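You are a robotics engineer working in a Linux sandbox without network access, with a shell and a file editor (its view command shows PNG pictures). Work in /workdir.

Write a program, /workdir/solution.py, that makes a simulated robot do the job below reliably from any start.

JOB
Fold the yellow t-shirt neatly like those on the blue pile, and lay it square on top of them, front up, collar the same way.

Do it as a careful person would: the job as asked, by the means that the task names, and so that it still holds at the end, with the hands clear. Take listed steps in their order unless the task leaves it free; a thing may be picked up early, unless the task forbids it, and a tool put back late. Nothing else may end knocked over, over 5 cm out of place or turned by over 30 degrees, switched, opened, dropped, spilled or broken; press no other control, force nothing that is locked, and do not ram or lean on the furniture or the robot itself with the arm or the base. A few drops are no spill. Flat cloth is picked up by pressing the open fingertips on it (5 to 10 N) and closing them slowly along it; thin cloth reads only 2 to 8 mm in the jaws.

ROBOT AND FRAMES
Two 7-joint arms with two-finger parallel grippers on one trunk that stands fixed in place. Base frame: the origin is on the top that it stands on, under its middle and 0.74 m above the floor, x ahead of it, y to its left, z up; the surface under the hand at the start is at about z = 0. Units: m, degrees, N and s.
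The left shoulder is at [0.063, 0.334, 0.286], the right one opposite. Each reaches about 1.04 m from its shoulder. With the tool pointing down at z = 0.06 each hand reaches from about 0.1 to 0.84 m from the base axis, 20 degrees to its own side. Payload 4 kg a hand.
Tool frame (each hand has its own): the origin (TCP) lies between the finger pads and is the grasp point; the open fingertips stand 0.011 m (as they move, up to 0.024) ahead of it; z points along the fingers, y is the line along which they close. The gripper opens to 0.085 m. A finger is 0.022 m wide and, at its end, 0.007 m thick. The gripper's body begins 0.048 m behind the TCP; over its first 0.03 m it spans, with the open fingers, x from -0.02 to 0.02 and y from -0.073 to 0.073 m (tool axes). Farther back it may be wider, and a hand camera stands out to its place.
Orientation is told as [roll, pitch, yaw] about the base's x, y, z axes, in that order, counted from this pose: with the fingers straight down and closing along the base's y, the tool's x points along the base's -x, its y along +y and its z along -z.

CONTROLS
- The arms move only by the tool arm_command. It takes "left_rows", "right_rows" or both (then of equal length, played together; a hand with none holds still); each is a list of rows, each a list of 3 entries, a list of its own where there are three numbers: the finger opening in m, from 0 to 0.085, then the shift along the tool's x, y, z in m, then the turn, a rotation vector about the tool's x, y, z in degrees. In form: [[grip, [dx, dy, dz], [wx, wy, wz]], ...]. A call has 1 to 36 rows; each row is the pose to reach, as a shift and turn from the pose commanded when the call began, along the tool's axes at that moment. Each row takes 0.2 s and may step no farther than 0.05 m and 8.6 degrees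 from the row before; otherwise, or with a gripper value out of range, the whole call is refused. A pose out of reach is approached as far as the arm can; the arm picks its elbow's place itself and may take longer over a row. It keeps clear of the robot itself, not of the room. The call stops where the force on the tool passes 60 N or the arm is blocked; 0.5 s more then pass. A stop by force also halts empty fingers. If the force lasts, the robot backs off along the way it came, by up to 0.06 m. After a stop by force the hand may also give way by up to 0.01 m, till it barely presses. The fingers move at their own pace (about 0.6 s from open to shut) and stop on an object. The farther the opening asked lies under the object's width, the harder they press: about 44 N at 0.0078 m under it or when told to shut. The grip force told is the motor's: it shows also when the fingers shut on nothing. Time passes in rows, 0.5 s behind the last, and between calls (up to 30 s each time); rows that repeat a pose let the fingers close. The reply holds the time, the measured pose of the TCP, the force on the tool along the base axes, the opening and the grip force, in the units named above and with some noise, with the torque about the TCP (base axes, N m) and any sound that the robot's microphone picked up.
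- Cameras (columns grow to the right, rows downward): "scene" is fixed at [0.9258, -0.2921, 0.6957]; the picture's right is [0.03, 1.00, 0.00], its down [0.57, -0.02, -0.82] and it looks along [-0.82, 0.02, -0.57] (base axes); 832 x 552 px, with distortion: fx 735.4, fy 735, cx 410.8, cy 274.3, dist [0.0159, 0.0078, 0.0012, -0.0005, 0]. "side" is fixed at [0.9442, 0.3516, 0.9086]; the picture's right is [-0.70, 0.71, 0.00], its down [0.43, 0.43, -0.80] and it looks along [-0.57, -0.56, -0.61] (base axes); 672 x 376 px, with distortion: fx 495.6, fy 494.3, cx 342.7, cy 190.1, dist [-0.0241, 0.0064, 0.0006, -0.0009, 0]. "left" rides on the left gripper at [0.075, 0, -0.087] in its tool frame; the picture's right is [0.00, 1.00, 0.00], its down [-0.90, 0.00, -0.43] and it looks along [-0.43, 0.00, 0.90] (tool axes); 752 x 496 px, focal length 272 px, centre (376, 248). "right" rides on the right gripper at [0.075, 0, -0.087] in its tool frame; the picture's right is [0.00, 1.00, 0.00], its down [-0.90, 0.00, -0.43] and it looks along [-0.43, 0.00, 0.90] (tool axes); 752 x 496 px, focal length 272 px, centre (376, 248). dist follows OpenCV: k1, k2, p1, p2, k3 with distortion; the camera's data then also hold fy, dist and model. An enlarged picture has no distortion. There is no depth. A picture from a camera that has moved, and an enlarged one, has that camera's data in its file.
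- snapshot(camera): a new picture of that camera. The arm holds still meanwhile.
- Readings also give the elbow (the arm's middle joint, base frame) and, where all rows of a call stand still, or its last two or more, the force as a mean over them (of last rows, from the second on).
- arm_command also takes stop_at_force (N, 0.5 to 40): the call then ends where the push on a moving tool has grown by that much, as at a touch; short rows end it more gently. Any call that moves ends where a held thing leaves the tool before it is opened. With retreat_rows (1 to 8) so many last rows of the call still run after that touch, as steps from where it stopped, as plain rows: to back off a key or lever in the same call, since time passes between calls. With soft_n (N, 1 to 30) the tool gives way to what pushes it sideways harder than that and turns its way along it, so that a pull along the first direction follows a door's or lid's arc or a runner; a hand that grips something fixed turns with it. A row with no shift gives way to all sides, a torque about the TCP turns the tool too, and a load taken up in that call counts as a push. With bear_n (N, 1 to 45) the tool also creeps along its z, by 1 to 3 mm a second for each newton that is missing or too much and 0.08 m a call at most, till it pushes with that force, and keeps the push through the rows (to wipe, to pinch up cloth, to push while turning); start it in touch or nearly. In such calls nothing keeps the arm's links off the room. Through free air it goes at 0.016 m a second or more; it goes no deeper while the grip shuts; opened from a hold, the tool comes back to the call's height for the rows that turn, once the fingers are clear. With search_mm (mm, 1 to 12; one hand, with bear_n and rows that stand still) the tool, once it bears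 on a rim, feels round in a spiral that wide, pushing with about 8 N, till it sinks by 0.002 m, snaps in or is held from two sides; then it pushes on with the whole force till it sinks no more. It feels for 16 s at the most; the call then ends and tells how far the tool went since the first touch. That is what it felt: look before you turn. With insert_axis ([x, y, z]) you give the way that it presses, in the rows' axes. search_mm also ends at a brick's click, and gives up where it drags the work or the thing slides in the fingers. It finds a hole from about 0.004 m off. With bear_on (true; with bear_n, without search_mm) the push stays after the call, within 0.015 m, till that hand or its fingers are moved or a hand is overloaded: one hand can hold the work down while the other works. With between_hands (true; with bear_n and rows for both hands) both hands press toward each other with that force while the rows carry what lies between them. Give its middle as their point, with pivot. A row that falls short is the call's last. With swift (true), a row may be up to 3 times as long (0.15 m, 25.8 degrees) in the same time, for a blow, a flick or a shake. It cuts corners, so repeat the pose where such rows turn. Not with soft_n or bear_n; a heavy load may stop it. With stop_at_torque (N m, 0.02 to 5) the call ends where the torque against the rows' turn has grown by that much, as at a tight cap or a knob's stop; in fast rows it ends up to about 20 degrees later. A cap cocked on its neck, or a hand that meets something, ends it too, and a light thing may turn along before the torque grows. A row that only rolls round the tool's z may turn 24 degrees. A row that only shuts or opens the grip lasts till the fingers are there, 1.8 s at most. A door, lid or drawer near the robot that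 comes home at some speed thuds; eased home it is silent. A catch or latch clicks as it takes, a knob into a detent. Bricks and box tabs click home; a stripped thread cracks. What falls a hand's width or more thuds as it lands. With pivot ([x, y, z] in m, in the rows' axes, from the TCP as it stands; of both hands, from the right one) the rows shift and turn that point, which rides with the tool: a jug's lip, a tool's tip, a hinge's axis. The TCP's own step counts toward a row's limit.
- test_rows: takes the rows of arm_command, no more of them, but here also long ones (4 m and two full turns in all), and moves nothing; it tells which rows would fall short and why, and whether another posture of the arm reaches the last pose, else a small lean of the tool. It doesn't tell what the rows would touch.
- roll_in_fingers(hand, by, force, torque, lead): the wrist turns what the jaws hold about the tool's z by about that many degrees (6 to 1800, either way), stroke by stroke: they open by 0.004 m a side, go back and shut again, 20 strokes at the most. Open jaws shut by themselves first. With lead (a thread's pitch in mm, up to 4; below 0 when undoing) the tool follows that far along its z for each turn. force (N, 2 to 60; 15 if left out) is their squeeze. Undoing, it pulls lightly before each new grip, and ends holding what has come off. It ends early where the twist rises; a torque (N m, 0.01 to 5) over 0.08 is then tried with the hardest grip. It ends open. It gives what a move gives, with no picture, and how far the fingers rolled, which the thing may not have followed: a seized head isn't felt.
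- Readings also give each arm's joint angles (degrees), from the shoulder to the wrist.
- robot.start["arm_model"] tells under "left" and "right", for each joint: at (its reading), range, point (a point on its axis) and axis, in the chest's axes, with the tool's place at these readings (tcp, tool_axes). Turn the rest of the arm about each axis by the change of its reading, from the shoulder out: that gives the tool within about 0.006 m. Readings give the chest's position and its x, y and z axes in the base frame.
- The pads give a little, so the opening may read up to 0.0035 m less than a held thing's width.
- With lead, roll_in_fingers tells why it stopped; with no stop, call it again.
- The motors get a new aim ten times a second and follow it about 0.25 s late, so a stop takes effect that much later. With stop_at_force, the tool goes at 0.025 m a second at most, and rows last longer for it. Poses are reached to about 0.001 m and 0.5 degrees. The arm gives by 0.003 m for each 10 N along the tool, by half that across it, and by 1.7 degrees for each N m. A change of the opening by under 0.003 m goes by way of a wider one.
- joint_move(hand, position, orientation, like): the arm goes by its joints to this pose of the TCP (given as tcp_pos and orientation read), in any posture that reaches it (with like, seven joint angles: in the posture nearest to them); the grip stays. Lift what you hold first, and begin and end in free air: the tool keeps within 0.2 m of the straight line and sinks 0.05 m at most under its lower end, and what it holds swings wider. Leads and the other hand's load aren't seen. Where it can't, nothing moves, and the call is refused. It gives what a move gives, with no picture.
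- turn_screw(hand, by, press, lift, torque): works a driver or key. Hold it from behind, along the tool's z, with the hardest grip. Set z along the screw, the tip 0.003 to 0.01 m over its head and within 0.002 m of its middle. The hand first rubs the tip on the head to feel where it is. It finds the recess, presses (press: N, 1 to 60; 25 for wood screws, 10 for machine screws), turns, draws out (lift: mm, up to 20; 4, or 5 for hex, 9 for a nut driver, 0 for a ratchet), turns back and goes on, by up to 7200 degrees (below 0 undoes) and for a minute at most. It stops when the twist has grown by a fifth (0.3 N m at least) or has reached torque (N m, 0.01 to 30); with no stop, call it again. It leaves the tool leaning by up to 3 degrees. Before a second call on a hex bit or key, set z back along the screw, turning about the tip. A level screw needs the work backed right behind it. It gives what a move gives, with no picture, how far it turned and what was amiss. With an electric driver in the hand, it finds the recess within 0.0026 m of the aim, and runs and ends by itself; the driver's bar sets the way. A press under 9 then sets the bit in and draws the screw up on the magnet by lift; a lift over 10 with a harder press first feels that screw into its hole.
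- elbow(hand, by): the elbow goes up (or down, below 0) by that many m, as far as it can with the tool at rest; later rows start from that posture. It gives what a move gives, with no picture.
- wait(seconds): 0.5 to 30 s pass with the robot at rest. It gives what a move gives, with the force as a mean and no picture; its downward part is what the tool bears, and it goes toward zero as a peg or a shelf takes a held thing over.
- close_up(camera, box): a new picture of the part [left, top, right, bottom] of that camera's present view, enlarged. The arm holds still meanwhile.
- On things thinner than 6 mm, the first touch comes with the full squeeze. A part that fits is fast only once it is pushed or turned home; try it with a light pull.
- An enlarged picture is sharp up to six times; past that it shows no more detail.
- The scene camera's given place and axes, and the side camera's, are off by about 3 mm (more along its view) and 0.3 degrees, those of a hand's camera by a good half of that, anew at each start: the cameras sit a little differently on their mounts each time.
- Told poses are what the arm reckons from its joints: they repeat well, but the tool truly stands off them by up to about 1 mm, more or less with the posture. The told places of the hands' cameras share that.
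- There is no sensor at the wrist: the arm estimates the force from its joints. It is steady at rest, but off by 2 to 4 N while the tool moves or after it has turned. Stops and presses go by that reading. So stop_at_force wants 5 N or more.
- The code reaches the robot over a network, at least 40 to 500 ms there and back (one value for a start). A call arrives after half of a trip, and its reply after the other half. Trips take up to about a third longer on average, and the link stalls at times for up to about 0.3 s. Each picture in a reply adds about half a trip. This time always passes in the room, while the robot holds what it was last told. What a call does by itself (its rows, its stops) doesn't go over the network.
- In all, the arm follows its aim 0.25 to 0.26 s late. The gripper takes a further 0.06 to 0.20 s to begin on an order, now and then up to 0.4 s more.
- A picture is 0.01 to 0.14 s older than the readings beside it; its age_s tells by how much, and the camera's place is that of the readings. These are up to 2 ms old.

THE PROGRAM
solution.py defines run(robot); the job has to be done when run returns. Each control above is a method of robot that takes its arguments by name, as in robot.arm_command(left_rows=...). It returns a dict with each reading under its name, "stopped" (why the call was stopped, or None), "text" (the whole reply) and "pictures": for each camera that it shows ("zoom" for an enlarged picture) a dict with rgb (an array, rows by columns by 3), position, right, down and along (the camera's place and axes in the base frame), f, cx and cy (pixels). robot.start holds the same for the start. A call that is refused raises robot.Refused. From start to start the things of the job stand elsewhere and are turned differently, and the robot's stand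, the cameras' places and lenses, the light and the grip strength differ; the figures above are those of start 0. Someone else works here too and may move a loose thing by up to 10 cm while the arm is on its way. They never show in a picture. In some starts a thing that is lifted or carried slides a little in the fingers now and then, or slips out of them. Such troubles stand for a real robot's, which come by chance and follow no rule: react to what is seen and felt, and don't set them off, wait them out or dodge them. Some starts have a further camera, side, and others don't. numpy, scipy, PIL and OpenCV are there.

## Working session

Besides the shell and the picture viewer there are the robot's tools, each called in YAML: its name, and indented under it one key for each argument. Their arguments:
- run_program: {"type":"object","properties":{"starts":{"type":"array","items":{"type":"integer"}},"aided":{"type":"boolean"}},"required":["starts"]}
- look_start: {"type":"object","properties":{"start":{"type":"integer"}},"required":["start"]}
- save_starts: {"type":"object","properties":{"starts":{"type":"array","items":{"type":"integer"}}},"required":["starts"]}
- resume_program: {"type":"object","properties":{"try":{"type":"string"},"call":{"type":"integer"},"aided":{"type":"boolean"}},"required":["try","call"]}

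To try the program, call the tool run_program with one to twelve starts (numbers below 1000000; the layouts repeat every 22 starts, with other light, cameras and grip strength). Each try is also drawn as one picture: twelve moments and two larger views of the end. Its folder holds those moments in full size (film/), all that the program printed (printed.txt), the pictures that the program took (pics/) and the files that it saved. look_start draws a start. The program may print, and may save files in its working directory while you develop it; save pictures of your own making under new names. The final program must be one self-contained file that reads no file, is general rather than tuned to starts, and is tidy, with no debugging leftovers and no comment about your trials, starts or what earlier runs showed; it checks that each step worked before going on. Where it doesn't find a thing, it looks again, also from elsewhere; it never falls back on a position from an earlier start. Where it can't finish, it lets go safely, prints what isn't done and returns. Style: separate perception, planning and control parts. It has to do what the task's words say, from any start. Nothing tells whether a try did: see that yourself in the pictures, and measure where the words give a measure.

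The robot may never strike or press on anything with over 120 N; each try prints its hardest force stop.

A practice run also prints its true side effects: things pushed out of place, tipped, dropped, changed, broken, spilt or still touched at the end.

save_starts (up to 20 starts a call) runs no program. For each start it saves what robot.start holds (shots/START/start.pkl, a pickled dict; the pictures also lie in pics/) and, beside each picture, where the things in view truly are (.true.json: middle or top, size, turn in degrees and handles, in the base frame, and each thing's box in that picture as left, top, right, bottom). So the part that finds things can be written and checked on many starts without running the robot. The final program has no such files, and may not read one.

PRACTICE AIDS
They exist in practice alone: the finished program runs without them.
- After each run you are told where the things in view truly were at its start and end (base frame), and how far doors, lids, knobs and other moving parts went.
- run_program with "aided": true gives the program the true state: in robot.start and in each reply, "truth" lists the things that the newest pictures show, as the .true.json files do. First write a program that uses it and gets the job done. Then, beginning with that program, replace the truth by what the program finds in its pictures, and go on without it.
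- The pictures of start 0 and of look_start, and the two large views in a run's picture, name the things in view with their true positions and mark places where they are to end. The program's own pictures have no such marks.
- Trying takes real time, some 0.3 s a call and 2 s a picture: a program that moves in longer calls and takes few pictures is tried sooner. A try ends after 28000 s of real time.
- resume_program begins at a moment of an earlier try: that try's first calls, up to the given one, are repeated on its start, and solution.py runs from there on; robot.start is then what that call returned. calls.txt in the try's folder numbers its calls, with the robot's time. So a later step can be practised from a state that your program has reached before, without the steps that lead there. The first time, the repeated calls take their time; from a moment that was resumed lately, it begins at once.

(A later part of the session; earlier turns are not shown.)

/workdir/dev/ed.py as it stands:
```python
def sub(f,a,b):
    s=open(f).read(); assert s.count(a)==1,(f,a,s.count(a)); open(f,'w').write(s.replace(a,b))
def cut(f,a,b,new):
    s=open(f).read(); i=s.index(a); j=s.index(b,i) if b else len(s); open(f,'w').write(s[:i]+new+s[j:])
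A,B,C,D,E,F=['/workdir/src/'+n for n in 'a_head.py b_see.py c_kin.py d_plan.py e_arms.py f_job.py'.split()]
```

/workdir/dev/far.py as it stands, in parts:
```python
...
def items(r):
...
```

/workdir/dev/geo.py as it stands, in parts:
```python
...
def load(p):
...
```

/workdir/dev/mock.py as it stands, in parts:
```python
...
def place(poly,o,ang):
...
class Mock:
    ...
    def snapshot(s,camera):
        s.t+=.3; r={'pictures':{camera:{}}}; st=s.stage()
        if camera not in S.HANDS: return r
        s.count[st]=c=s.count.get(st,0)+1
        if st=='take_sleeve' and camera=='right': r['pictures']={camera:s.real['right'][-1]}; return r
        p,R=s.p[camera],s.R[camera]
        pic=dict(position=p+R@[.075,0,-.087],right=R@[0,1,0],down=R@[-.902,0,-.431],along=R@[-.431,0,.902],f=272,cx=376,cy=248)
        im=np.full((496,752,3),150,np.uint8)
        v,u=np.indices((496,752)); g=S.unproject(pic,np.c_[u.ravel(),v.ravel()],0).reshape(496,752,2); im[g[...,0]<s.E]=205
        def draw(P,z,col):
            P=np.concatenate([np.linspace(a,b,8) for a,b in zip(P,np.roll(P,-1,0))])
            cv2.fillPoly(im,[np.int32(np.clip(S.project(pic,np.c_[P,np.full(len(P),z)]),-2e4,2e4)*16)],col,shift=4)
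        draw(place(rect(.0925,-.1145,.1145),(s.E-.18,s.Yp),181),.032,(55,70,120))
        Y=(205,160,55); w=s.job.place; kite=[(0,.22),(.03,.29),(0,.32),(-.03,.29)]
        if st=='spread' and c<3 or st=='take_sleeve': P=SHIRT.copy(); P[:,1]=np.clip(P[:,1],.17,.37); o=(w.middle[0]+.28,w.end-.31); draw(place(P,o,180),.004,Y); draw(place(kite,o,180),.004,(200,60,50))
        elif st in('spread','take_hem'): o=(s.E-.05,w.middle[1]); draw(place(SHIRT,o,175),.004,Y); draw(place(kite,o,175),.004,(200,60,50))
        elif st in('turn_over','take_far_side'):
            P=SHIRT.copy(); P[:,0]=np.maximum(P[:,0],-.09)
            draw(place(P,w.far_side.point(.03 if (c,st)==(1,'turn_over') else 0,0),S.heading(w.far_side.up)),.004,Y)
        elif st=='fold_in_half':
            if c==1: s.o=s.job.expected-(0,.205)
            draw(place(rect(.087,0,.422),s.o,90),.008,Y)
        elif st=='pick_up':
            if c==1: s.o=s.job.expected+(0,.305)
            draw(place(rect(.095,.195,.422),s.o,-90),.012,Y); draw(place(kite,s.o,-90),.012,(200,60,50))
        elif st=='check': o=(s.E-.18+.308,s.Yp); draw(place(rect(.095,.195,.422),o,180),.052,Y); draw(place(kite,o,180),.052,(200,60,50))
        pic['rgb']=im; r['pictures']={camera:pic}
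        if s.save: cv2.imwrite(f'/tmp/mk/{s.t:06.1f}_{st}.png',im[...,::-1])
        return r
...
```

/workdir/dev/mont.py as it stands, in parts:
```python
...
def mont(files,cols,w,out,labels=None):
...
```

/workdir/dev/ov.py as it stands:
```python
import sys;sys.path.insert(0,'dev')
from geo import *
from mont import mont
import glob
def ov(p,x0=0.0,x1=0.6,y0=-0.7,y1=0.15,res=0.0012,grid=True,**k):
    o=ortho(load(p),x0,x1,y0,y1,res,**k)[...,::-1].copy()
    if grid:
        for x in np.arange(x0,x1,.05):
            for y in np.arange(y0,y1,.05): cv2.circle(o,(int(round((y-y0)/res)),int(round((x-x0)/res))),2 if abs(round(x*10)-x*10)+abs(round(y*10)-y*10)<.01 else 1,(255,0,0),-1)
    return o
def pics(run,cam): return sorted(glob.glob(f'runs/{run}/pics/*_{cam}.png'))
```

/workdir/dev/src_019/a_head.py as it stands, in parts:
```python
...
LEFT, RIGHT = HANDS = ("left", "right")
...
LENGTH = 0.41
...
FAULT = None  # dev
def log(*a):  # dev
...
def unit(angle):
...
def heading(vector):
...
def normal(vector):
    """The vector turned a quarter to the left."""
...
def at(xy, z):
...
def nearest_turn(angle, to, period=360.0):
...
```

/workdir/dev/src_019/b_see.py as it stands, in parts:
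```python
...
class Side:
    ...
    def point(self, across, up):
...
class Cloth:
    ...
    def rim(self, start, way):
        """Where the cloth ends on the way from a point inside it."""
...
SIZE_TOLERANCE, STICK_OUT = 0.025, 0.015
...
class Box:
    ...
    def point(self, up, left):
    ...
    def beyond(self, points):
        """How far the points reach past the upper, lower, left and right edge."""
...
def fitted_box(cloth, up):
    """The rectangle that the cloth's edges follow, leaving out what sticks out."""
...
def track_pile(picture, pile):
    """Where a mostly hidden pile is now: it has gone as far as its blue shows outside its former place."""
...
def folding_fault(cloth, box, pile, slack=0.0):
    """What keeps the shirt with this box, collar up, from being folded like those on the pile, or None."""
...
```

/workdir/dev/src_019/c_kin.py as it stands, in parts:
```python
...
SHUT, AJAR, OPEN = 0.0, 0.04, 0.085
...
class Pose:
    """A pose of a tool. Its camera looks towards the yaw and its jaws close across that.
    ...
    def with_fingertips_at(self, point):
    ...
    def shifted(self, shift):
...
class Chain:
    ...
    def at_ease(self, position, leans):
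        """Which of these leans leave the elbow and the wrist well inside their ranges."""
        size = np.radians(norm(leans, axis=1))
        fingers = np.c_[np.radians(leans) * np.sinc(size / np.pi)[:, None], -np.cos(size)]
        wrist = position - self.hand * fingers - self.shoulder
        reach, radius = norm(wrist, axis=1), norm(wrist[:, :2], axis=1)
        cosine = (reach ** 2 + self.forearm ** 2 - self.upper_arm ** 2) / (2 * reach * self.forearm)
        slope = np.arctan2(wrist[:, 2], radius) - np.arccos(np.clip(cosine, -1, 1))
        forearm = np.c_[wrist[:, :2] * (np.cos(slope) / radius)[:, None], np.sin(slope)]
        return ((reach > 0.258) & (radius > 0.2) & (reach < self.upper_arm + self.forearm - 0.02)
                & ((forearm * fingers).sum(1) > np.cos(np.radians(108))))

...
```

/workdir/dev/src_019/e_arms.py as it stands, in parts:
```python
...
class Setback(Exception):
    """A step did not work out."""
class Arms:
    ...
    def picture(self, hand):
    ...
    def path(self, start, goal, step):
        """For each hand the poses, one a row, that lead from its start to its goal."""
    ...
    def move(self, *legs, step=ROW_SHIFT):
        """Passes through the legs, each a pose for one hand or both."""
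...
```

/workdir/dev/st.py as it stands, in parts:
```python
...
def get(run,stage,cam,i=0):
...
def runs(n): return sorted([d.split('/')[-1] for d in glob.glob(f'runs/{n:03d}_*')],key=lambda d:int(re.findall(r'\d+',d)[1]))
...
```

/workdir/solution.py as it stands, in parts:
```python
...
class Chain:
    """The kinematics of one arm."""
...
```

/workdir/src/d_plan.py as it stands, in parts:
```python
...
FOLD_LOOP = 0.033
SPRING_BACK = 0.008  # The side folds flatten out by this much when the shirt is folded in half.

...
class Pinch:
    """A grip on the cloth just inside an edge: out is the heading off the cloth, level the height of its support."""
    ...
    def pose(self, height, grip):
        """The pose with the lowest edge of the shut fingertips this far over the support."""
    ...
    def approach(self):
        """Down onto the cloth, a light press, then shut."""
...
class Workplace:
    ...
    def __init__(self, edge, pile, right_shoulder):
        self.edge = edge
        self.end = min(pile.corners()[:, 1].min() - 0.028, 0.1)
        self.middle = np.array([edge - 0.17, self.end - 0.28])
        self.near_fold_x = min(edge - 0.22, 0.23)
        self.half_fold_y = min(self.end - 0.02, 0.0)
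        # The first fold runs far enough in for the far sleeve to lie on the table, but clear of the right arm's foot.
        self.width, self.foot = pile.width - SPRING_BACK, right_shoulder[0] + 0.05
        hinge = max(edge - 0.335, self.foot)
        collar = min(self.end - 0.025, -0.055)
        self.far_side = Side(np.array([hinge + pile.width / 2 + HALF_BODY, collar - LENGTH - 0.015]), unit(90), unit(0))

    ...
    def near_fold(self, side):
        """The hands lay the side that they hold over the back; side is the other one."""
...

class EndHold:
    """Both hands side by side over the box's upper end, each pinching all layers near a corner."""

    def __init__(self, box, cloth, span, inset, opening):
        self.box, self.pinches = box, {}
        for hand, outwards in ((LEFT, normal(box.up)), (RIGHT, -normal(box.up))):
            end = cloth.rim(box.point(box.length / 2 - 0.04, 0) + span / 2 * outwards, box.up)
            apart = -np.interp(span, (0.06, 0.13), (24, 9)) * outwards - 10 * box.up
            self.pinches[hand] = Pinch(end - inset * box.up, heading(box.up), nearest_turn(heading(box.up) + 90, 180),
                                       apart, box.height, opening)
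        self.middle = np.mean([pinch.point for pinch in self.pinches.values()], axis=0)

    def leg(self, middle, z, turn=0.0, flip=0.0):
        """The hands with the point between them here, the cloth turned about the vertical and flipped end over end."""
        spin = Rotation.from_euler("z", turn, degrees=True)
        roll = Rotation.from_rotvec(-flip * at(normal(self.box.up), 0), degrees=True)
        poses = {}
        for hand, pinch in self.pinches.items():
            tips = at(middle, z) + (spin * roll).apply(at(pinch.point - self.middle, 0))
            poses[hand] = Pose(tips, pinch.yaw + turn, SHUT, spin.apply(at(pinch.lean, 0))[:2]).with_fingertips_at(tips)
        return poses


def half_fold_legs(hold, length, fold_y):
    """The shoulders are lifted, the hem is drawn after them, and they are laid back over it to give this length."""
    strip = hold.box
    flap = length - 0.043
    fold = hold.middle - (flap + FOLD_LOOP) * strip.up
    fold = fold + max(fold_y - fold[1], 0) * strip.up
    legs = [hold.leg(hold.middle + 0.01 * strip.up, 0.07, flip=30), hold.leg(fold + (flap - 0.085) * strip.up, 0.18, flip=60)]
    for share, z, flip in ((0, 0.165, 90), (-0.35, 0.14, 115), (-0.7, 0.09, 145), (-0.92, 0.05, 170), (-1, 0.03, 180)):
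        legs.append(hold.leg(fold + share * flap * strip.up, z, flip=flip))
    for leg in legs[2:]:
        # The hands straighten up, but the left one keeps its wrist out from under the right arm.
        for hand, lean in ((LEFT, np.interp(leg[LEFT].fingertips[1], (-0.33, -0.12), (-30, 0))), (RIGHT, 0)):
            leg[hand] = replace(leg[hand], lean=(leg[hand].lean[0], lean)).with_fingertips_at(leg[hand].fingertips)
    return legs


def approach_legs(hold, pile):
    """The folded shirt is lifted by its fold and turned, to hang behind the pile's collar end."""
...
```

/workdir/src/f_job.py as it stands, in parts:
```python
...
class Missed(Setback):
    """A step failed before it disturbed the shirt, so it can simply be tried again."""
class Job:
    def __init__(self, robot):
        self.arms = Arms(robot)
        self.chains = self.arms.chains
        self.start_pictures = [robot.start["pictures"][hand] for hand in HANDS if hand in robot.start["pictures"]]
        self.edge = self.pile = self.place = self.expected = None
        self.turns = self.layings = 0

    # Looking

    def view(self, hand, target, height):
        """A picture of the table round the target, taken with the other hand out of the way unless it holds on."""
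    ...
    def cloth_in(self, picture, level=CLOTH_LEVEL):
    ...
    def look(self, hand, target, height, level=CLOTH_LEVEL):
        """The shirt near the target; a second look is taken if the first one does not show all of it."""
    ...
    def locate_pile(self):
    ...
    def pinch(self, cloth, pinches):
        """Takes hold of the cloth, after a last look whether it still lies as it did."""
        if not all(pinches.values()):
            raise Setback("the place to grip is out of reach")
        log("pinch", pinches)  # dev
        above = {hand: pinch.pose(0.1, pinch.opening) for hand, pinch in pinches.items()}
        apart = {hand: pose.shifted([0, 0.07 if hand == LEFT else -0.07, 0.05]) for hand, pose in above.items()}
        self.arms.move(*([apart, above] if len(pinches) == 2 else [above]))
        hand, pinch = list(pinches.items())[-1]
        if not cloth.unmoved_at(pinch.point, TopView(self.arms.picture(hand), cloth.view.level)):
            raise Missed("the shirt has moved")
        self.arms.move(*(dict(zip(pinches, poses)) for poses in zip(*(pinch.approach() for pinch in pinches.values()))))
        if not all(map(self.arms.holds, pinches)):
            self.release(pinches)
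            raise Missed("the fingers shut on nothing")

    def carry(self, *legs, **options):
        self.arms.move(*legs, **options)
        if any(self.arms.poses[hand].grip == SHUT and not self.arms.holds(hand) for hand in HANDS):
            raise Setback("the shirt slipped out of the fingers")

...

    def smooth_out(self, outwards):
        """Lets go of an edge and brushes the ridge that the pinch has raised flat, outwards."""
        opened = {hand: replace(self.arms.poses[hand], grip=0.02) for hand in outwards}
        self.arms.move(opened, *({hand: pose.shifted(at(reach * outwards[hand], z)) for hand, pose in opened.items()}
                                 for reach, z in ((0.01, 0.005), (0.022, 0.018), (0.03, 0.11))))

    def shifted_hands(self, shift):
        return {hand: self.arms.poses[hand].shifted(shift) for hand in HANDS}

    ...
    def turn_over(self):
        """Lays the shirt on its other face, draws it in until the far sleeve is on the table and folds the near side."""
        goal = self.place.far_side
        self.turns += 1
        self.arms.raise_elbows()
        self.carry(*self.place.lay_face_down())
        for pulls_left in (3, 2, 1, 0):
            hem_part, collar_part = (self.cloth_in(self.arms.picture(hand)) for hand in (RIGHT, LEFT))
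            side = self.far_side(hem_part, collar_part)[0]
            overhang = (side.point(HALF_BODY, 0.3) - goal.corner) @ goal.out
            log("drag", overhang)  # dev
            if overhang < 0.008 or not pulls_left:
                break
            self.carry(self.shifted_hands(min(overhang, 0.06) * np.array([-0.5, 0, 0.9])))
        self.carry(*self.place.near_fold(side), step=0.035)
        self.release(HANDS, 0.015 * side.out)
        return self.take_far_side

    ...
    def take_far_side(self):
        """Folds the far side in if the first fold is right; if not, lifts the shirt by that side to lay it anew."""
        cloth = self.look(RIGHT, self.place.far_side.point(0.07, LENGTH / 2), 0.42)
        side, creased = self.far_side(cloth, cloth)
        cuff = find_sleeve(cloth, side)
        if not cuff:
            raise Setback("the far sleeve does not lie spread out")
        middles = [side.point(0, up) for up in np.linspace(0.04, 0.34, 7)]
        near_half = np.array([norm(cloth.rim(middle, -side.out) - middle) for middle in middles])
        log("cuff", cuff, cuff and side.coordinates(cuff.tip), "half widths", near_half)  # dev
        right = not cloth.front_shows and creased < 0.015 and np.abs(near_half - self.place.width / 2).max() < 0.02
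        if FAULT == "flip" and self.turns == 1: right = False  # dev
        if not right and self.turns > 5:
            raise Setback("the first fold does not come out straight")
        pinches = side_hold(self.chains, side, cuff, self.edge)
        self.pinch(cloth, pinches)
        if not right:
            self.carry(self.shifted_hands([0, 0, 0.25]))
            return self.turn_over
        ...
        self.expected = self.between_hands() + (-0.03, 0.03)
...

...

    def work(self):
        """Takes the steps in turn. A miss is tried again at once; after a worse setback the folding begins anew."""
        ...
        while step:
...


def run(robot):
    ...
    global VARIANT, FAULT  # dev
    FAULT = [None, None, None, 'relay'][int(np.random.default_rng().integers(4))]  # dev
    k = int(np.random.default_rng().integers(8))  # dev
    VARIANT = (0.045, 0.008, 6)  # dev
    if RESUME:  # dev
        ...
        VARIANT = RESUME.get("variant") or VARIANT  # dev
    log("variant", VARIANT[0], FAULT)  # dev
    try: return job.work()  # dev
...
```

View /workdir/dev/m.png

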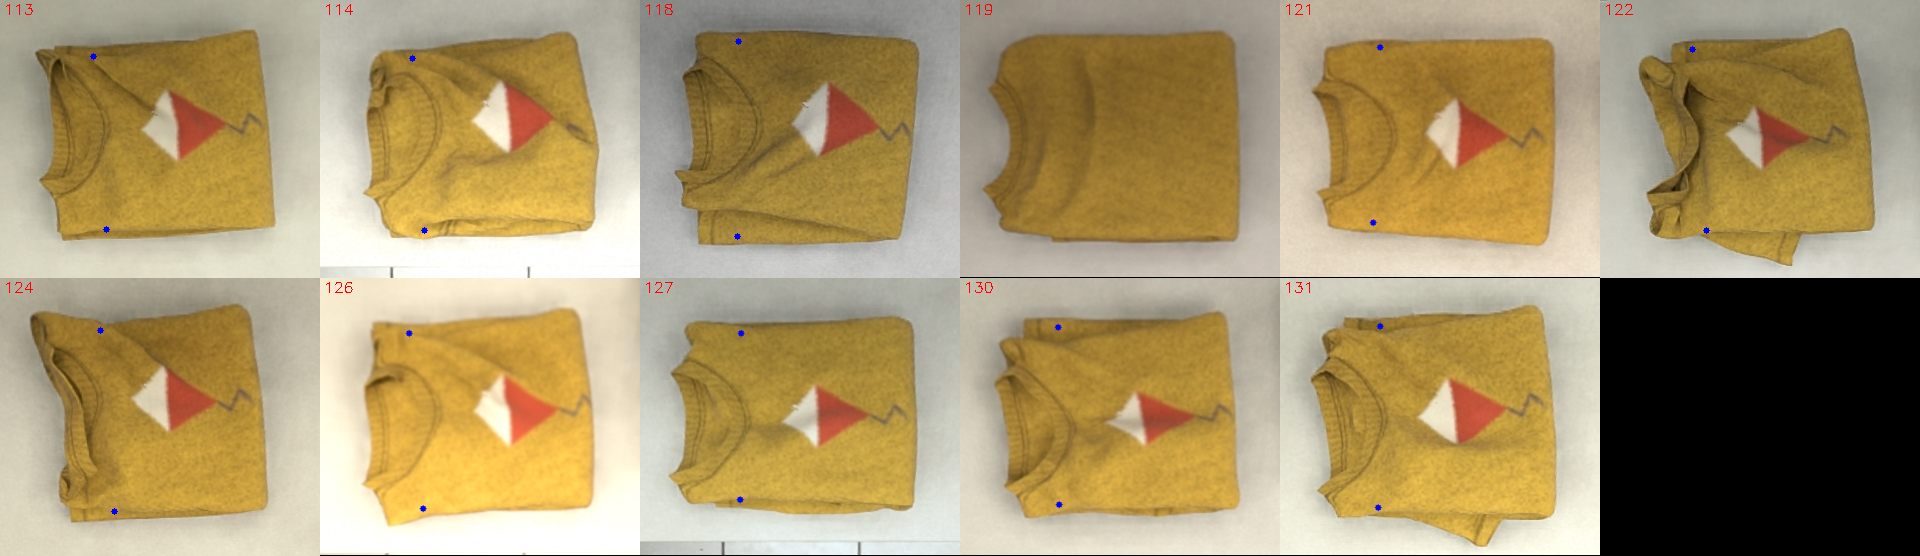

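```bash
cd /workdir && cat > dev/exp.py <<'E'

def both(self, name):
    for hand in HANDS:
        cv2.imwrite(f"x_{name}{hand[0]}.png", np.asarray(self.arms.picture(hand)["rgb"])[..., ::-1])
def fold_in_half(self):
    cloth = self.look(RIGHT, self.expected, 0.33, 0.008)
    strip = fitted_box(cloth, unit(90))
    log("strip", strip, strip.beyond(cloth.outline))
    span, inset, opening, lean, spread, release = VARIANT
    hold = EndHold(strip, cloth, span, inset, opening)
    self.pinch(cloth, hold.pinches)
    both(self, "0")
    for hand, s in ((LEFT, 1), (RIGHT, -1)): hold.pinches[hand].point = hold.pinches[hand].point + s * spread / 2 * normal(strip.up)
    pile = self.pile; h = pile.height - 0.005
    turn = nearest_turn(heading(-pile.up) - heading(strip.up), 0)
    flap = pile.length - inset - opening / 2
    fold = pile.point(-0.008 - pile.length / 2, 0)
    start, behind = hold.middle - 0.02 * strip.up, pile.point(pile.length / 2 + 0.02, 0)
    self.carry(hold.leg(hold.middle + 0.01 * strip.up, 0.07, flip=30), hold.leg(start, 0.25, flip=60),
             hold.leg(start, 0.44, 0.2 * turn, 90), hold.leg((start + behind) / 2, 0.44, 0.8 * turn, 90),
             hold.leg(behind, 0.44, turn, 90), hold.leg(behind, 0.41, turn, 90), hold.leg(fold + 0.02 * pile.up, 0.3, turn, 90),
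             hold.leg(fold - (flap - 0.085) * pile.up, h + 0.18, turn, 60), step=0.04)
    both(self, "1")
    legs = [hold.leg(fold - share * flap * pile.up, h + z, turn, flip) for share, z, flip in ((0, 0.175, 90), (-0.4, 0.155, 115), (-0.7, 0.115, 145), (-0.92, 0.065, 170), (-1, 0.03, 180))]
    for leg in legs[1:]:
        for hand in HANDS: leg[hand] = replace(leg[hand], lean=(lean, leg[hand].lean[1])).with_fingertips_at(leg[hand].fingertips)
    self.carry(*legs, step=0.04)
    both(self, "2")
    base = dict(self.arms.poses)
    for i, part in enumerate(release):
        self.arms.move(*({hand: replace(pose.shifted(at(reach * pile.up, z)), grip=grip) for hand, pose in base.items()} for grip, reach, z in part), step=0.015)
        both(self, str(3 + i))
    self.layings = 5
    return self.check
Job.fold_in_half = fold_in_half
GIVE_UP = 0
E
cat > dev/x.py <<'E'
import sys; sys.path.insert(0,'dev')
from st import *
r=runs(int(sys.argv[1]))[0]
fs=sorted(glob.glob(f'runs/{r}/x_*.png'),key=lambda f:(f[-5],f))
ims=[cv2.resize(cv2.imread(f)[60:420,196:556],(320,320)) for f in fs]; lab=[f[-6:] for f in fs]
L=open(f'runs/{r}/log.txt').read()
f=get(r,'check','left'); pile=eval(re.findall(r'STATE (.*)',L)[-1])['pile'][0]
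n=len(ims)//2
ims.insert(n,ov(f,pile[0]-0.16,pile[0]+0.16,pile[1]-0.16,pile[1]+0.16,res=0.32/320,z=0.055,grid=False)); lab.insert(n,'end')
mont(ims,n+1,320,'dev/m.png',lab)
E
EXP=exp python3 build.py resume 019_start124 fold_in_half "(0.148,.018,.05,0,0.008,[[(0.02,0,0)]*2,[(.02,.01,.005),(.02,.022,.018)],[(.02,.03,.06)]])"
```

```text
['41 97.4 s arm_command', '42 100.0 s arm_command'] 100.0
1334 lines
```

resume_program:
  try: "019_start124"
  call: 42
  aided: true

```text
start 124: the program ran to its end; ended at 135 s after 25 calls; force stops 0; side effects: none; picture: runs/023_start124/film.png
truly, at the start (base frame, m): yellow t-shirt middle [0.276, -0.174, 0.035], its own corners (two of the hem, then the upper outer ends) [[0.323, -0.174, 0.003], [0.283, -0.162, 0.001], [0.239, -0.097, 0.001], [0.284, -0.278, 0.001]], the middle of its top edge [0.222, -0.182, 0.007], 21% lying open; folded blue t-shirt middle [0.339, 0.225, 0.031], turned 91.0 degrees
truly, at the end (base frame, m): yellow t-shirt middle [0.352, 0.225, 0.054], its own corners (two of the hem, then the upper outer ends) [[0.261, 0.143, 0.053], [0.26, 0.272, 0.051], [0.341, 0.187, 0.063], [0.34, 0.192, 0.047]], the middle of its top edge [0.24, 0.219, 0.05], 30% lying open; folded blue t-shirt middle [0.339, 0.225, 0.031], turned 91.0 degrees; folded blue t-shirt middle [0.34, 0.234, 0.01], turned 89.0 degrees
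Done: the shirt lies folded on the pile.
```

```bash
cd /workdir; python3 dev/sum.py 23; python3 dev/x.py 23
```

```text
124 | None | strip 412 181 | RES edges 2 -6 12 10; 211 204 (12 0 3 5) 2° z38
```

View /workdir/dev/m.png

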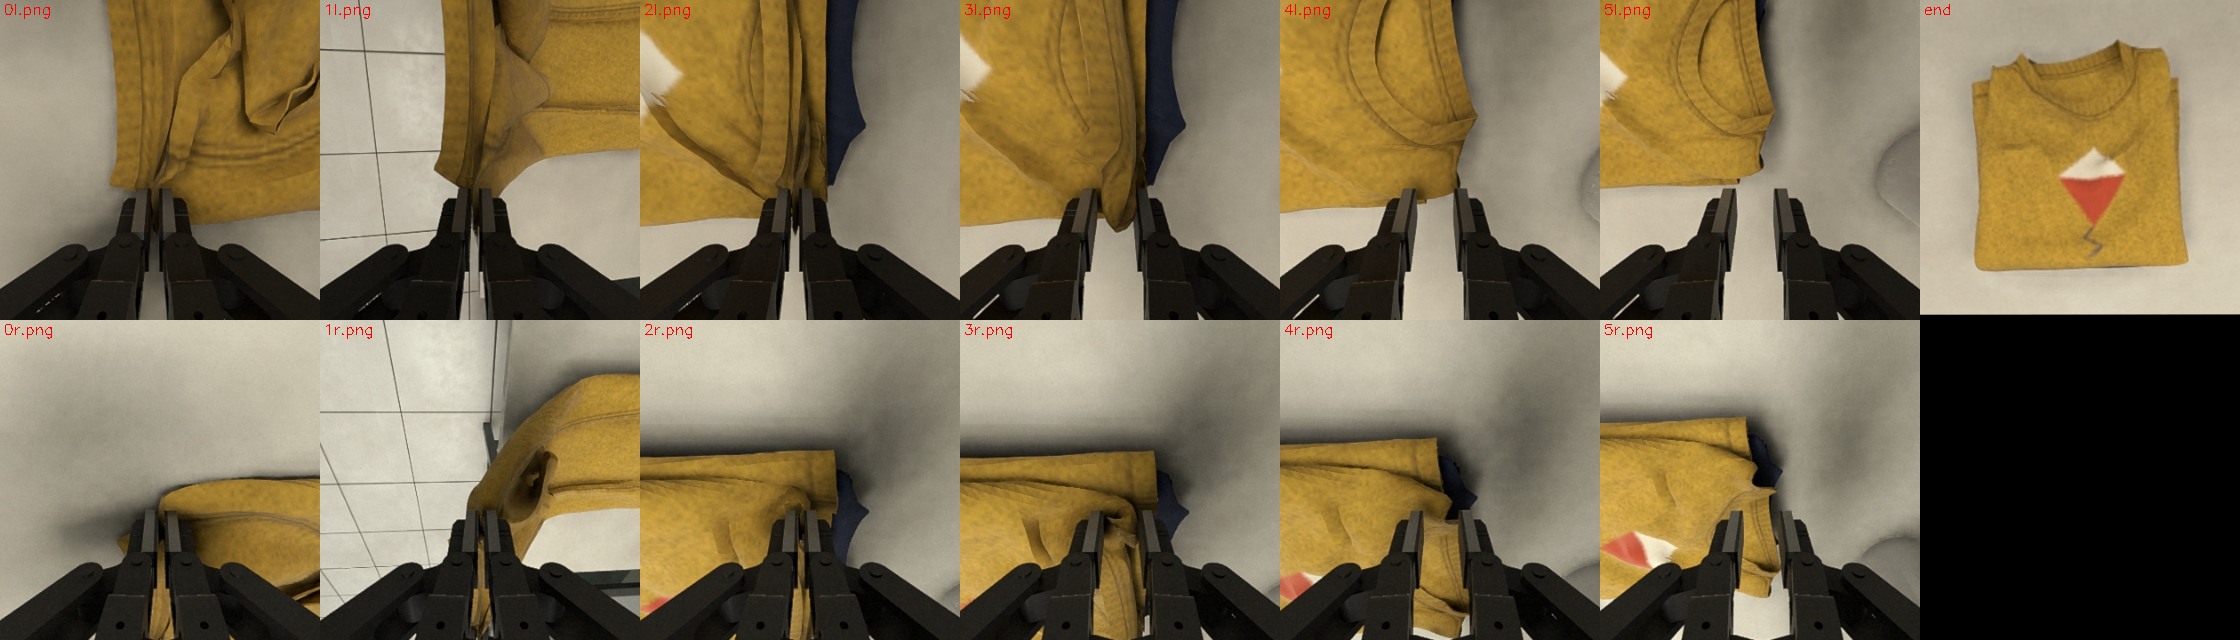

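```bash
cd /workdir && cat > /tmp/e1.py <<'E'
import sys; sys.path.insert(0,'/workdir/dev')
from ed import *
cut(D,'class EndHold:',None,'''class EndHold:
    """Both hands side by side over the box's upper end, pinching all its layers at these offsets to the left."""

    def __init__(self, box, cloth, offsets, inset, opening):
        self.box, self.pinches = box, {}
        apart = np.interp(np.ptp(offsets), (0.06, 0.13), (24, 9)) * normal(box.up)
        for hand, offset in zip(HANDS, offsets):
            end = cloth.rim(box.point(box.length / 2 - 0.04, offset), box.up)
            self.pinches[hand] = Pinch(end - inset * box.up, heading(box.up), nearest_turn(heading(box.up) + 90, 180),
                                       -np.sign(offset) * apart - 10 * box.up, box.height, opening)
        self.middle = box.point(np.mean([(pinch.point - box.centre) @ box.up for pinch in self.pinches.values()]), 0)
        self.drop = box.length - inset - opening / 2

    def turn_to(self, up):
        return nearest_turn(heading(up) - heading(self.box.up), 0)

    def leg(self, middle, z, turn=0.0, flip=0.0):
        """The hands with the held end's middle here, the cloth turned about the vertical and flipped end over end.

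        As it flips, the hands straighten up and draw the end taut between them.
        """
        spin = Rotation.from_euler("z", turn, degrees=True)
        roll = Rotation.from_rotvec(-flip * at(normal(self.box.up), 0), degrees=True)
        share, poses = min(flip / 90, 1), {}
        for hand, pinch in self.pinches.items():
            tips = at(middle, z) + (1 + 0.06 * share) * (spin * roll).apply(at(pinch.point - self.middle, 0))
            lean = pinch.lean - share * (pinch.lean @ self.box.up) * self.box.up
            poses[hand] = Pose(tips, pinch.yaw + turn, SHUT, spin.apply(at(lean, 0))[:2]).with_fingertips_at(tips)
        return poses


def approach_legs(hold, pile):
    """The held end is lifted and turned, for the shirt to hang behind the pile's collar end."""
    turn, z = hold.turn_to(-pile.up), pile.height + hold.drop + 0.025
    start, behind = hold.middle - 0.02 * hold.box.up, pile.point(pile.length / 2 + 0.02, 0)
    return [hold.leg(start, 0.55 * z, 0, 60),
            *(hold.leg(start + share * (behind - start), z, spin * turn, 90) for share, spin in ((0, 0.2), (0.5, 0.8), (1, 1)))]


def drawing_legs(hold, pile, end, rise):
    """From there it is drawn in over the pile, till the hands are this far up the pile and over it."""
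    turn = hold.turn_to(-pile.up)
    return [hold.leg(pile.point(pile.length / 2 + 0.02, 0), pile.height + hold.drop - 0.005, turn, 90),
            hold.leg(pile.point(end, 0), pile.height + rise, turn, 90)]


def half_fold_legs(hold, pile):
    """The lower half of the strip is drawn onto the pile, and the shoulders are laid back over it."""
    flap, fold = pile.length - (hold.box.length - hold.drop), -pile.length / 2 - 0.01
    arc = ((0.55, 0.175, 60), (0, 0.17, 90), (-0.4, 0.15, 115), (-0.7, 0.11, 145), (-0.92, 0.06, 170), (-1, 0.025, 180))
    return drawing_legs(hold, pile, fold + 0.02, 0.26) + [
        hold.leg(pile.point(fold - share * flap, 0), pile.height + rise, hold.turn_to(-pile.up), flip)
        for share, rise, flip in arc]
''')
sub(D,'SPRING_BACK = 0.008  # The side folds flatten out by this much when the shirt is folded in half.','SPRING_BACK = 0.014  # The side folds open by this much while the shirt is carried.')
sub(D,'        self.half_fold_y = min(self.end - 0.02, 0.0)\n','')
cut(F,'    def smooth_out','    def shifted_hands','''    def smooth_out(self, away):
        """Both hands let go of an edge and brush the ridge that the pinch has raised flat, off the cloth."""
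        opened = {hand: replace(self.arms.poses[hand], grip=0.02) for hand in HANDS}
        self.arms.move(*({hand: pose.shifted(at(reach * away, z)) for hand, pose in opened.items()}
                         for reach, z in (*[(0, 0)] * 4, (0.01, 0.005), (0.022, 0.018), (0.03, 0.06))), step=0.008)
        self.arms.move(self.shifted_hands([0, 0, 0.06]))

''')
cut(F,'    def fold_in_half','    def work','''    def fold_in_half(self):
        """Carries the strip over by its shoulders, lays its hem on the pile and its chest over that, front up."""
        if not self.locate_pile():
            raise Missed("the pile is not to be seen")
        cloth = self.look(RIGHT, self.expected, 0.33, 0.008)
        strip = fitted_box(cloth, unit(90))
        log("strip", strip, strip.beyond(cloth.outline))  # dev
        if (abs(strip.width - self.place.width) > 0.022 or abs(strip.length - LENGTH) > 0.025
                or strip.beyond(cloth.outline)[2:].max() > 0.02):
            raise Setback("the sides are not folded to the pile's width")
        hold = EndHold(strip, cloth, VARIANT[0], 0.018, 0.05)
        self.bring_to_pile(cloth, hold)
        self.carry(*half_fold_legs(hold, self.pile)[:3], step=0.04); self.arms.picture(RIGHT)  # dev
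        self.carry(*half_fold_legs(hold, self.pile)[3:], step=0.04)
        self.smooth_out(self.pile.up)
        self.layings = 1
        return self.check

    def bring_to_pile(self, cloth, hold):
        self.pinch(cloth, hold.pinches)
        self.carry(*approach_legs(hold, self.pile), step=0.04)
        self.pile = track_pile(self.arms.picture(RIGHT), self.pile)

    def check(self):
        """Measures the shirt on the pile, and lays it again if it is not square on it."""
        picture = self.view(LEFT, self.pile.centre - (0.06, 0), 0.36)
        cloth = self.cloth_in(picture, self.pile.height + 0.012)
        self.pile = track_pile(picture, self.pile)
        box = fitted_box(cloth, self.pile.up)
        log("result", self.pile.beyond(cloth.outline), box, box.beyond(cloth.outline), cloth.front_shows)  # dev
        fault = folding_fault(cloth, box, self.pile)
        off = np.abs(self.pile.beyond(cloth.outline)).max()
        if FAULT == "relay" and self.layings == 1: off = 1  # dev
        if self.layings < 2 and (fault or off > 0.02):
            hold = EndHold(replace(box, up=-box.up, height=self.pile.height + 0.0015), cloth, VARIANT[1], 0.008, AJAR)
            self.bring_to_pile(cloth, hold)
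            self.carry(*drawing_legs(hold, self.pile, 0.017 - (self.pile.length + box.length) / 4, 0.012), step=0.03)
            self.release(HANDS)
            self.layings += 1
            return self.check
        if fault or off > SIZE_TOLERANCE:
            return print("BAD")  # dev
            raise Setback(fault or "it does not lie square on the pile")
        return None

''')
cut(F,'        self.arms.move(*(dict(zip(pinches','    def carry','''        try:
            self.arms.move(*(dict(zip(pinches, poses)) for poses in zip(*(pinch.approach() for pinch in pinches.values()))))
            self.carry({hand: pinch.pose(0.015, SHUT) for hand, pinch in pinches.items()})
        except Setback as setback:
            self.release(pinches)
            raise Missed(f"the pinch failed: {setback}") from setback

''')
sub(F,'        self.turns = self.layings = 0\n','        self.turns = self.layings = 0\n        self.face_down = False\n')
sub(F,'        self.carry(*self.place.near_fold(side), step=0.035)\n','        self.face_down = not (hem_part.front_shows or collar_part.front_shows)\n        self.carry(*self.place.near_fold(side), step=0.035)\n')
sub(F,'right = not cloth.front_shows and','right = self.face_down and')
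sub(F,"FAULT = [None, None, None, 'relay'][int(np.random.default_rng().integers(4))]","FAULT = 'relay'")
sub(F,"VARIANT = (0.045, 0.008, 6)","VARIANT = ([(0.066, -0.064), (0.066, -0.048)][k % 2], [(0.04, -0.04), (0.05, -0.05)][k // 2 % 2])")
sub(F,'log("variant", VARIANT[0], FAULT)','log("variant", str((VARIANT, FAULT)).replace(" ", ""))')
M='/workdir/dev/mock.py'
sub(M,"            if c==1: s.o=s.job.expected-(0,.205)\n","            if c==1: s.o=s.job.expected-(0,.205)\n")
E
python3 /tmp/e1.py && python3 build.py && time python3 dev/mock.py 2>&1 | cut -c1-260
```

```text
1292 lines
Done: the shirt lies folded on the pile.
0 t=140 {('fold_in_half', 'arms'): 0.021, ('check', 'arms'): 0.024}
Done: the shirt lies folded on the pile.
1 t=140 {('fold_in_half', 'arms'): 0.018, ('check', 'arms'): 0.008}
Done: the shirt lies folded on the pile.
3 t=142 {('fold_in_half', 'arms'): 0.021, ('check', 'arms'): 0.025}
Setback in fold_in_half: the arms cannot follow the way.
Setback in fold_in_half: the arms cannot follow the way.
GAVE UP
4 t=230 {('fold_in_half', 'arms'): 0.019, ('fold_in_half', 'pole'): 0.018, ('let_go', 'pole'): 0.018}
Done: the shirt lies folded on the pile.
6 t=141 {('fold_in_half', 'arms'): 0.02, ('check', 'arms'): 0.024}
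Done: the shirt lies folded on the pile.
7 t=142 {('fold_in_half', 'arms'): 0.019, ('check', 'arms'): 0.024}
Done: the shirt lies folded on the pile.
9 t=142 {('fold_in_half', 'arms'): 0.021, ('check', 'arms'): 0.024}
Setback in fold_in_half: the arms cannot follow the way.
Setback in fold_in_half: the arms cannot follow the way.
GAVE UP
16 t=237 {('fold_in_half', 'arms'): 0.021, ('let_go', 'arms'): 0.01}
Setback in fold_in_half: the arms cannot follow the way.
  17 let_go IK left row 2 [0.1  0.25 0.53] [ 42. -29.   0.  84.  -7. 117.  43.] 0.014
  17 let_go IK left row 3 [0.1  0.25 0.57] [ 42. -25.   0.  71.  -8. 117.  42.] 0.077
Setback in fold_in_half: the arms cannot follow the way.
  17 let_go IK left row 2 [0.1  0.25 0.53] [ 41. -29.   0.  84.  -8. 117.  44.] 0.015
  17 let_go IK left row 3 [0.1  0.25 0.57] [ 41. -25.   0.  71.  -8. 117.  43.] 0.078
GAVE UP
17 t=229 {('fold_in_half', 'arms'): 0.021}
Done: the shirt lies folded on the pile.
18 t=142 {('fold_in_half', 'arms'): 0.02, ('check', 'arms'): 0.025}
Done: the shirt lies folded on the pile.
20 t=141 {('turn_over', 'arms'): 0.019, ('fold_in_half', 'arms'): 0.018, ('check', 'arms'): 0.024}
Done: the shirt lies folded on the pile.
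21 t=141 {('fold_in_half', 'arms'): 0.019, ('check', 'arms'): 0.012}
real	0m44.624s
user	1m5.879s
sys	0m2.761s
```

```bash
cd /workdir && python3 - <<'E'
import solution as S, numpy as np, pickle
p=pickle.load(open('shots/0/start.pkl','rb'))
C=S.Chain(p['arm_model']['left'],np.array(p['chest position']))
print(C.upper_arm,C.forearm,C.hand,C.shoulder,C.ranges)
def bend(off,z,lean):
    r=off-C.hand*np.sin(np.radians(lean)); h=z+C.hand*np.cos(np.radians(lean))-C.shoulder[2]; R=np.hypot(r,h)
    s=np.degrees(np.arctan2(h,r)-np.arccos((R*R+C.forearm**2-C.upper_arm**2)/(2*R*C.forearm))); return 90+s-lean
for lean in(-10,0,9,20):
  print('lean',lean)
  for z in (.3,.35,.4,.44,.47): print(z,[int(bend(o,z,lean)) for o in (.09,.15,.2,.25,.3,.4,.5)])
E
grep -h -A2 "lay_on_pile/carry" runs/014_start104/log.txt runs/013_start83/log.txt runs/013_start82/log.txt runs/014_start91/log.txt| cut -c1-150 | head -40
```

```text
0.42079798003317453 0.31435332032603064 0.3095004684972221 [0.06  0.33  0.286] [[-175.  175.]
 [-126.  126.]
 [-175.  175.]
 [   2.  145.]
 [-175.  175.]
 [-117.  117.]
 [-175.  175.]]
lean -10
0.3 [87, 83, 81, 81, 81, 86, 95]
0.35 [97, 93, 91, 90, 90, 94, 104]
0.4 [106, 102, 100, 99, 99, 104, 114]
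0.44 [112, 109, 107, 106, 107, 111, 125]
[work/pick_up/lay_on_pile/carry rows 21] t=139.1 wall=1343
    l [0.155 0.348 0.294] yaw 91 [-18. -11.] F [0.1, -0.5, -1.1] gap 0.0064 27.7 q [ 48 -24  46 125   5  90  81] err 0.0005
    r [0.153 0.198 0.294] yaw 91 [-10.   9.] F [-1.8, -1.4, -0.5] gap 0.0064 28.2 q [  67   28  -10   74   -8   72 -162] err 0.0007
--
[work/pick_up/lay_on_pile/carry rows 13] t=144.4 wall=1436
    l [0.391 0.352 0.079] yaw 91 [-10.  -9.] F [0.5, 0.7, -1.2] gap 0.0064 27.9 q [  8  33  26 116 -27  49 125] err 0.0007
    r [0.389 0.202 0.079] yaw 91 [-10.   9.] F [-4.3, -1.0, 1.8] gap 0.0064 28.4 q [  48   55   -9   64   -7   61 -138] err 0.0011
--
[work/check/lay_on_pile/carry rows 15] t=164.3 wall=1593
    l [0.154 0.348 0.292] yaw 91 [-18. -11.] F [1.1, -0.3, 1.0] gap 0.0064 27.4 q [ -9 -13  10 124  -2  89 108] err 0.0010
    r [0.156 0.197 0.292] yaw 91 [-10.   9.] F [-2.5, -1.5, 0.7] gap 0.0052 27.8 q [  66   28  -10   74   -8   72 -162] err 0.0010
--
[work/check/lay_on_pile/carry rows 13] t=168.6 wall=1645
    l [0.388 0.353 0.078] yaw 91 [-10.  -9.] F [-0.1, 0.6, 0.6] gap 0.0064 27.7 q [ -5  32   8 116 -15  45 113] err 0.0006
    r [0.391 0.201 0.078] yaw 91 [-10.   9.] F [-0.8, -1.5, 2.0] gap 0.0052 27.9 q [  48   55   -8   64   -8   61 -137] err 0.0011<stdin>:7: RuntimeWarning: invalid value encountered in arccos
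Traceback (most recent call last):
  File "<stdin>", line 10, in <module>
ValueError: cannot convert float NaN to integer
```

```bash
cd /workdir && cat > /tmp/e1.py <<'E'
import sys; sys.path.insert(0,'/workdir/dev')
from ed import *
sub(C,'''        return ((reach > 0.258) & (radius > 0.2) & (reach < self.upper_arm + self.forearm - 0.02)
''','''        return ((reach > 0.258) & (reach < self.upper_arm + self.forearm - 0.02)
                & (radius > np.interp(position[2], (0.25, 0.42), (0.2, 0.0)))
''')
E
python3 /tmp/e1.py && python3 build.py && time python3 dev/mock.py 2>&1 | grep -v ^Done| cut -c1-260
```

```text
1293 lines
0 t=140 {('fold_in_half', 'arms'): 0.021, ('check', 'arms'): 0.02}
1 t=140 {('fold_in_half', 'arms'): 0.021, ('check', 'arms'): 0.009}
3 t=142 {('fold_in_half', 'arms'): 0.019, ('check', 'arms'): 0.024}
4 t=141 {('fold_in_half', 'arms'): 0.021, ('fold_in_half', 'pole'): 0.02, ('check', 'arms'): 0.01, ('check', 'pole'): 0.019}
6 t=141 {('fold_in_half', 'arms'): 0.02, ('check', 'arms'): 0.024}
7 t=142 {('fold_in_half', 'arms'): 0.021, ('check', 'arms'): 0.024}
9 t=142 {('fold_in_half', 'arms'): 0.019, ('check', 'arms'): 0.025}
Setback in check: the hands would meet.
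Setback in check: the hands would meet.
GAVE UP
16 t=282 {('fold_in_half', 'arms'): 0.009, ('check', 'arms'): 0.024, ('let_go', 'arms'): 0.024}
Setback in check: the hands would meet.
Setback in check: the hands would meet.
GAVE UP
17 t=282 {('fold_in_half', 'arms'): 0.017, ('check', 'arms'): 0.024, ('let_go', 'arms'): 0.024}
18 t=142 {('fold_in_half', 'arms'): 0.019, ('check', 'arms'): 0.024}
20 t=141 {('turn_over', 'arms'): 0.019, ('fold_in_half', 'arms'): 0.018, ('check', 'arms'): 0.025}
21 t=141 {('fold_in_half', 'arms'): 0.02, ('check', 'arms'): 0.012}
real	0m50.592s
user	1m10.564s
sys	0m2.720s
```

```bash
cd /workdir && sed -i 's/(0.25, 0.42), (0.2, 0.0)/(0.15, 0.28), (0.2, 0.0)/' src/c_kin.py && python3 build.py && python3 dev/mock.py 16 17 16 17 3 7 2>&1 | grep -v ^Done| cut -c1-260
```

```text
1293 lines
16 t=140 {('fold_in_half', 'arms'): 0.009, ('check', 'arms'): 0.025}
17 t=141 {('fold_in_half', 'arms'): 0.017, ('check', 'arms'): 0.025}
16 t=140 {('fold_in_half', 'arms'): 0.015, ('check', 'arms'): 0.025}
17 t=141 {('fold_in_half', 'arms'): 0.017, ('check', 'arms'): 0.025}
3 t=142 {('fold_in_half', 'arms'): 0.021, ('check', 'arms'): 0.024}
7 t=142 {('fold_in_half', 'arms'): 0.019, ('check', 'arms'): 0.025}
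```

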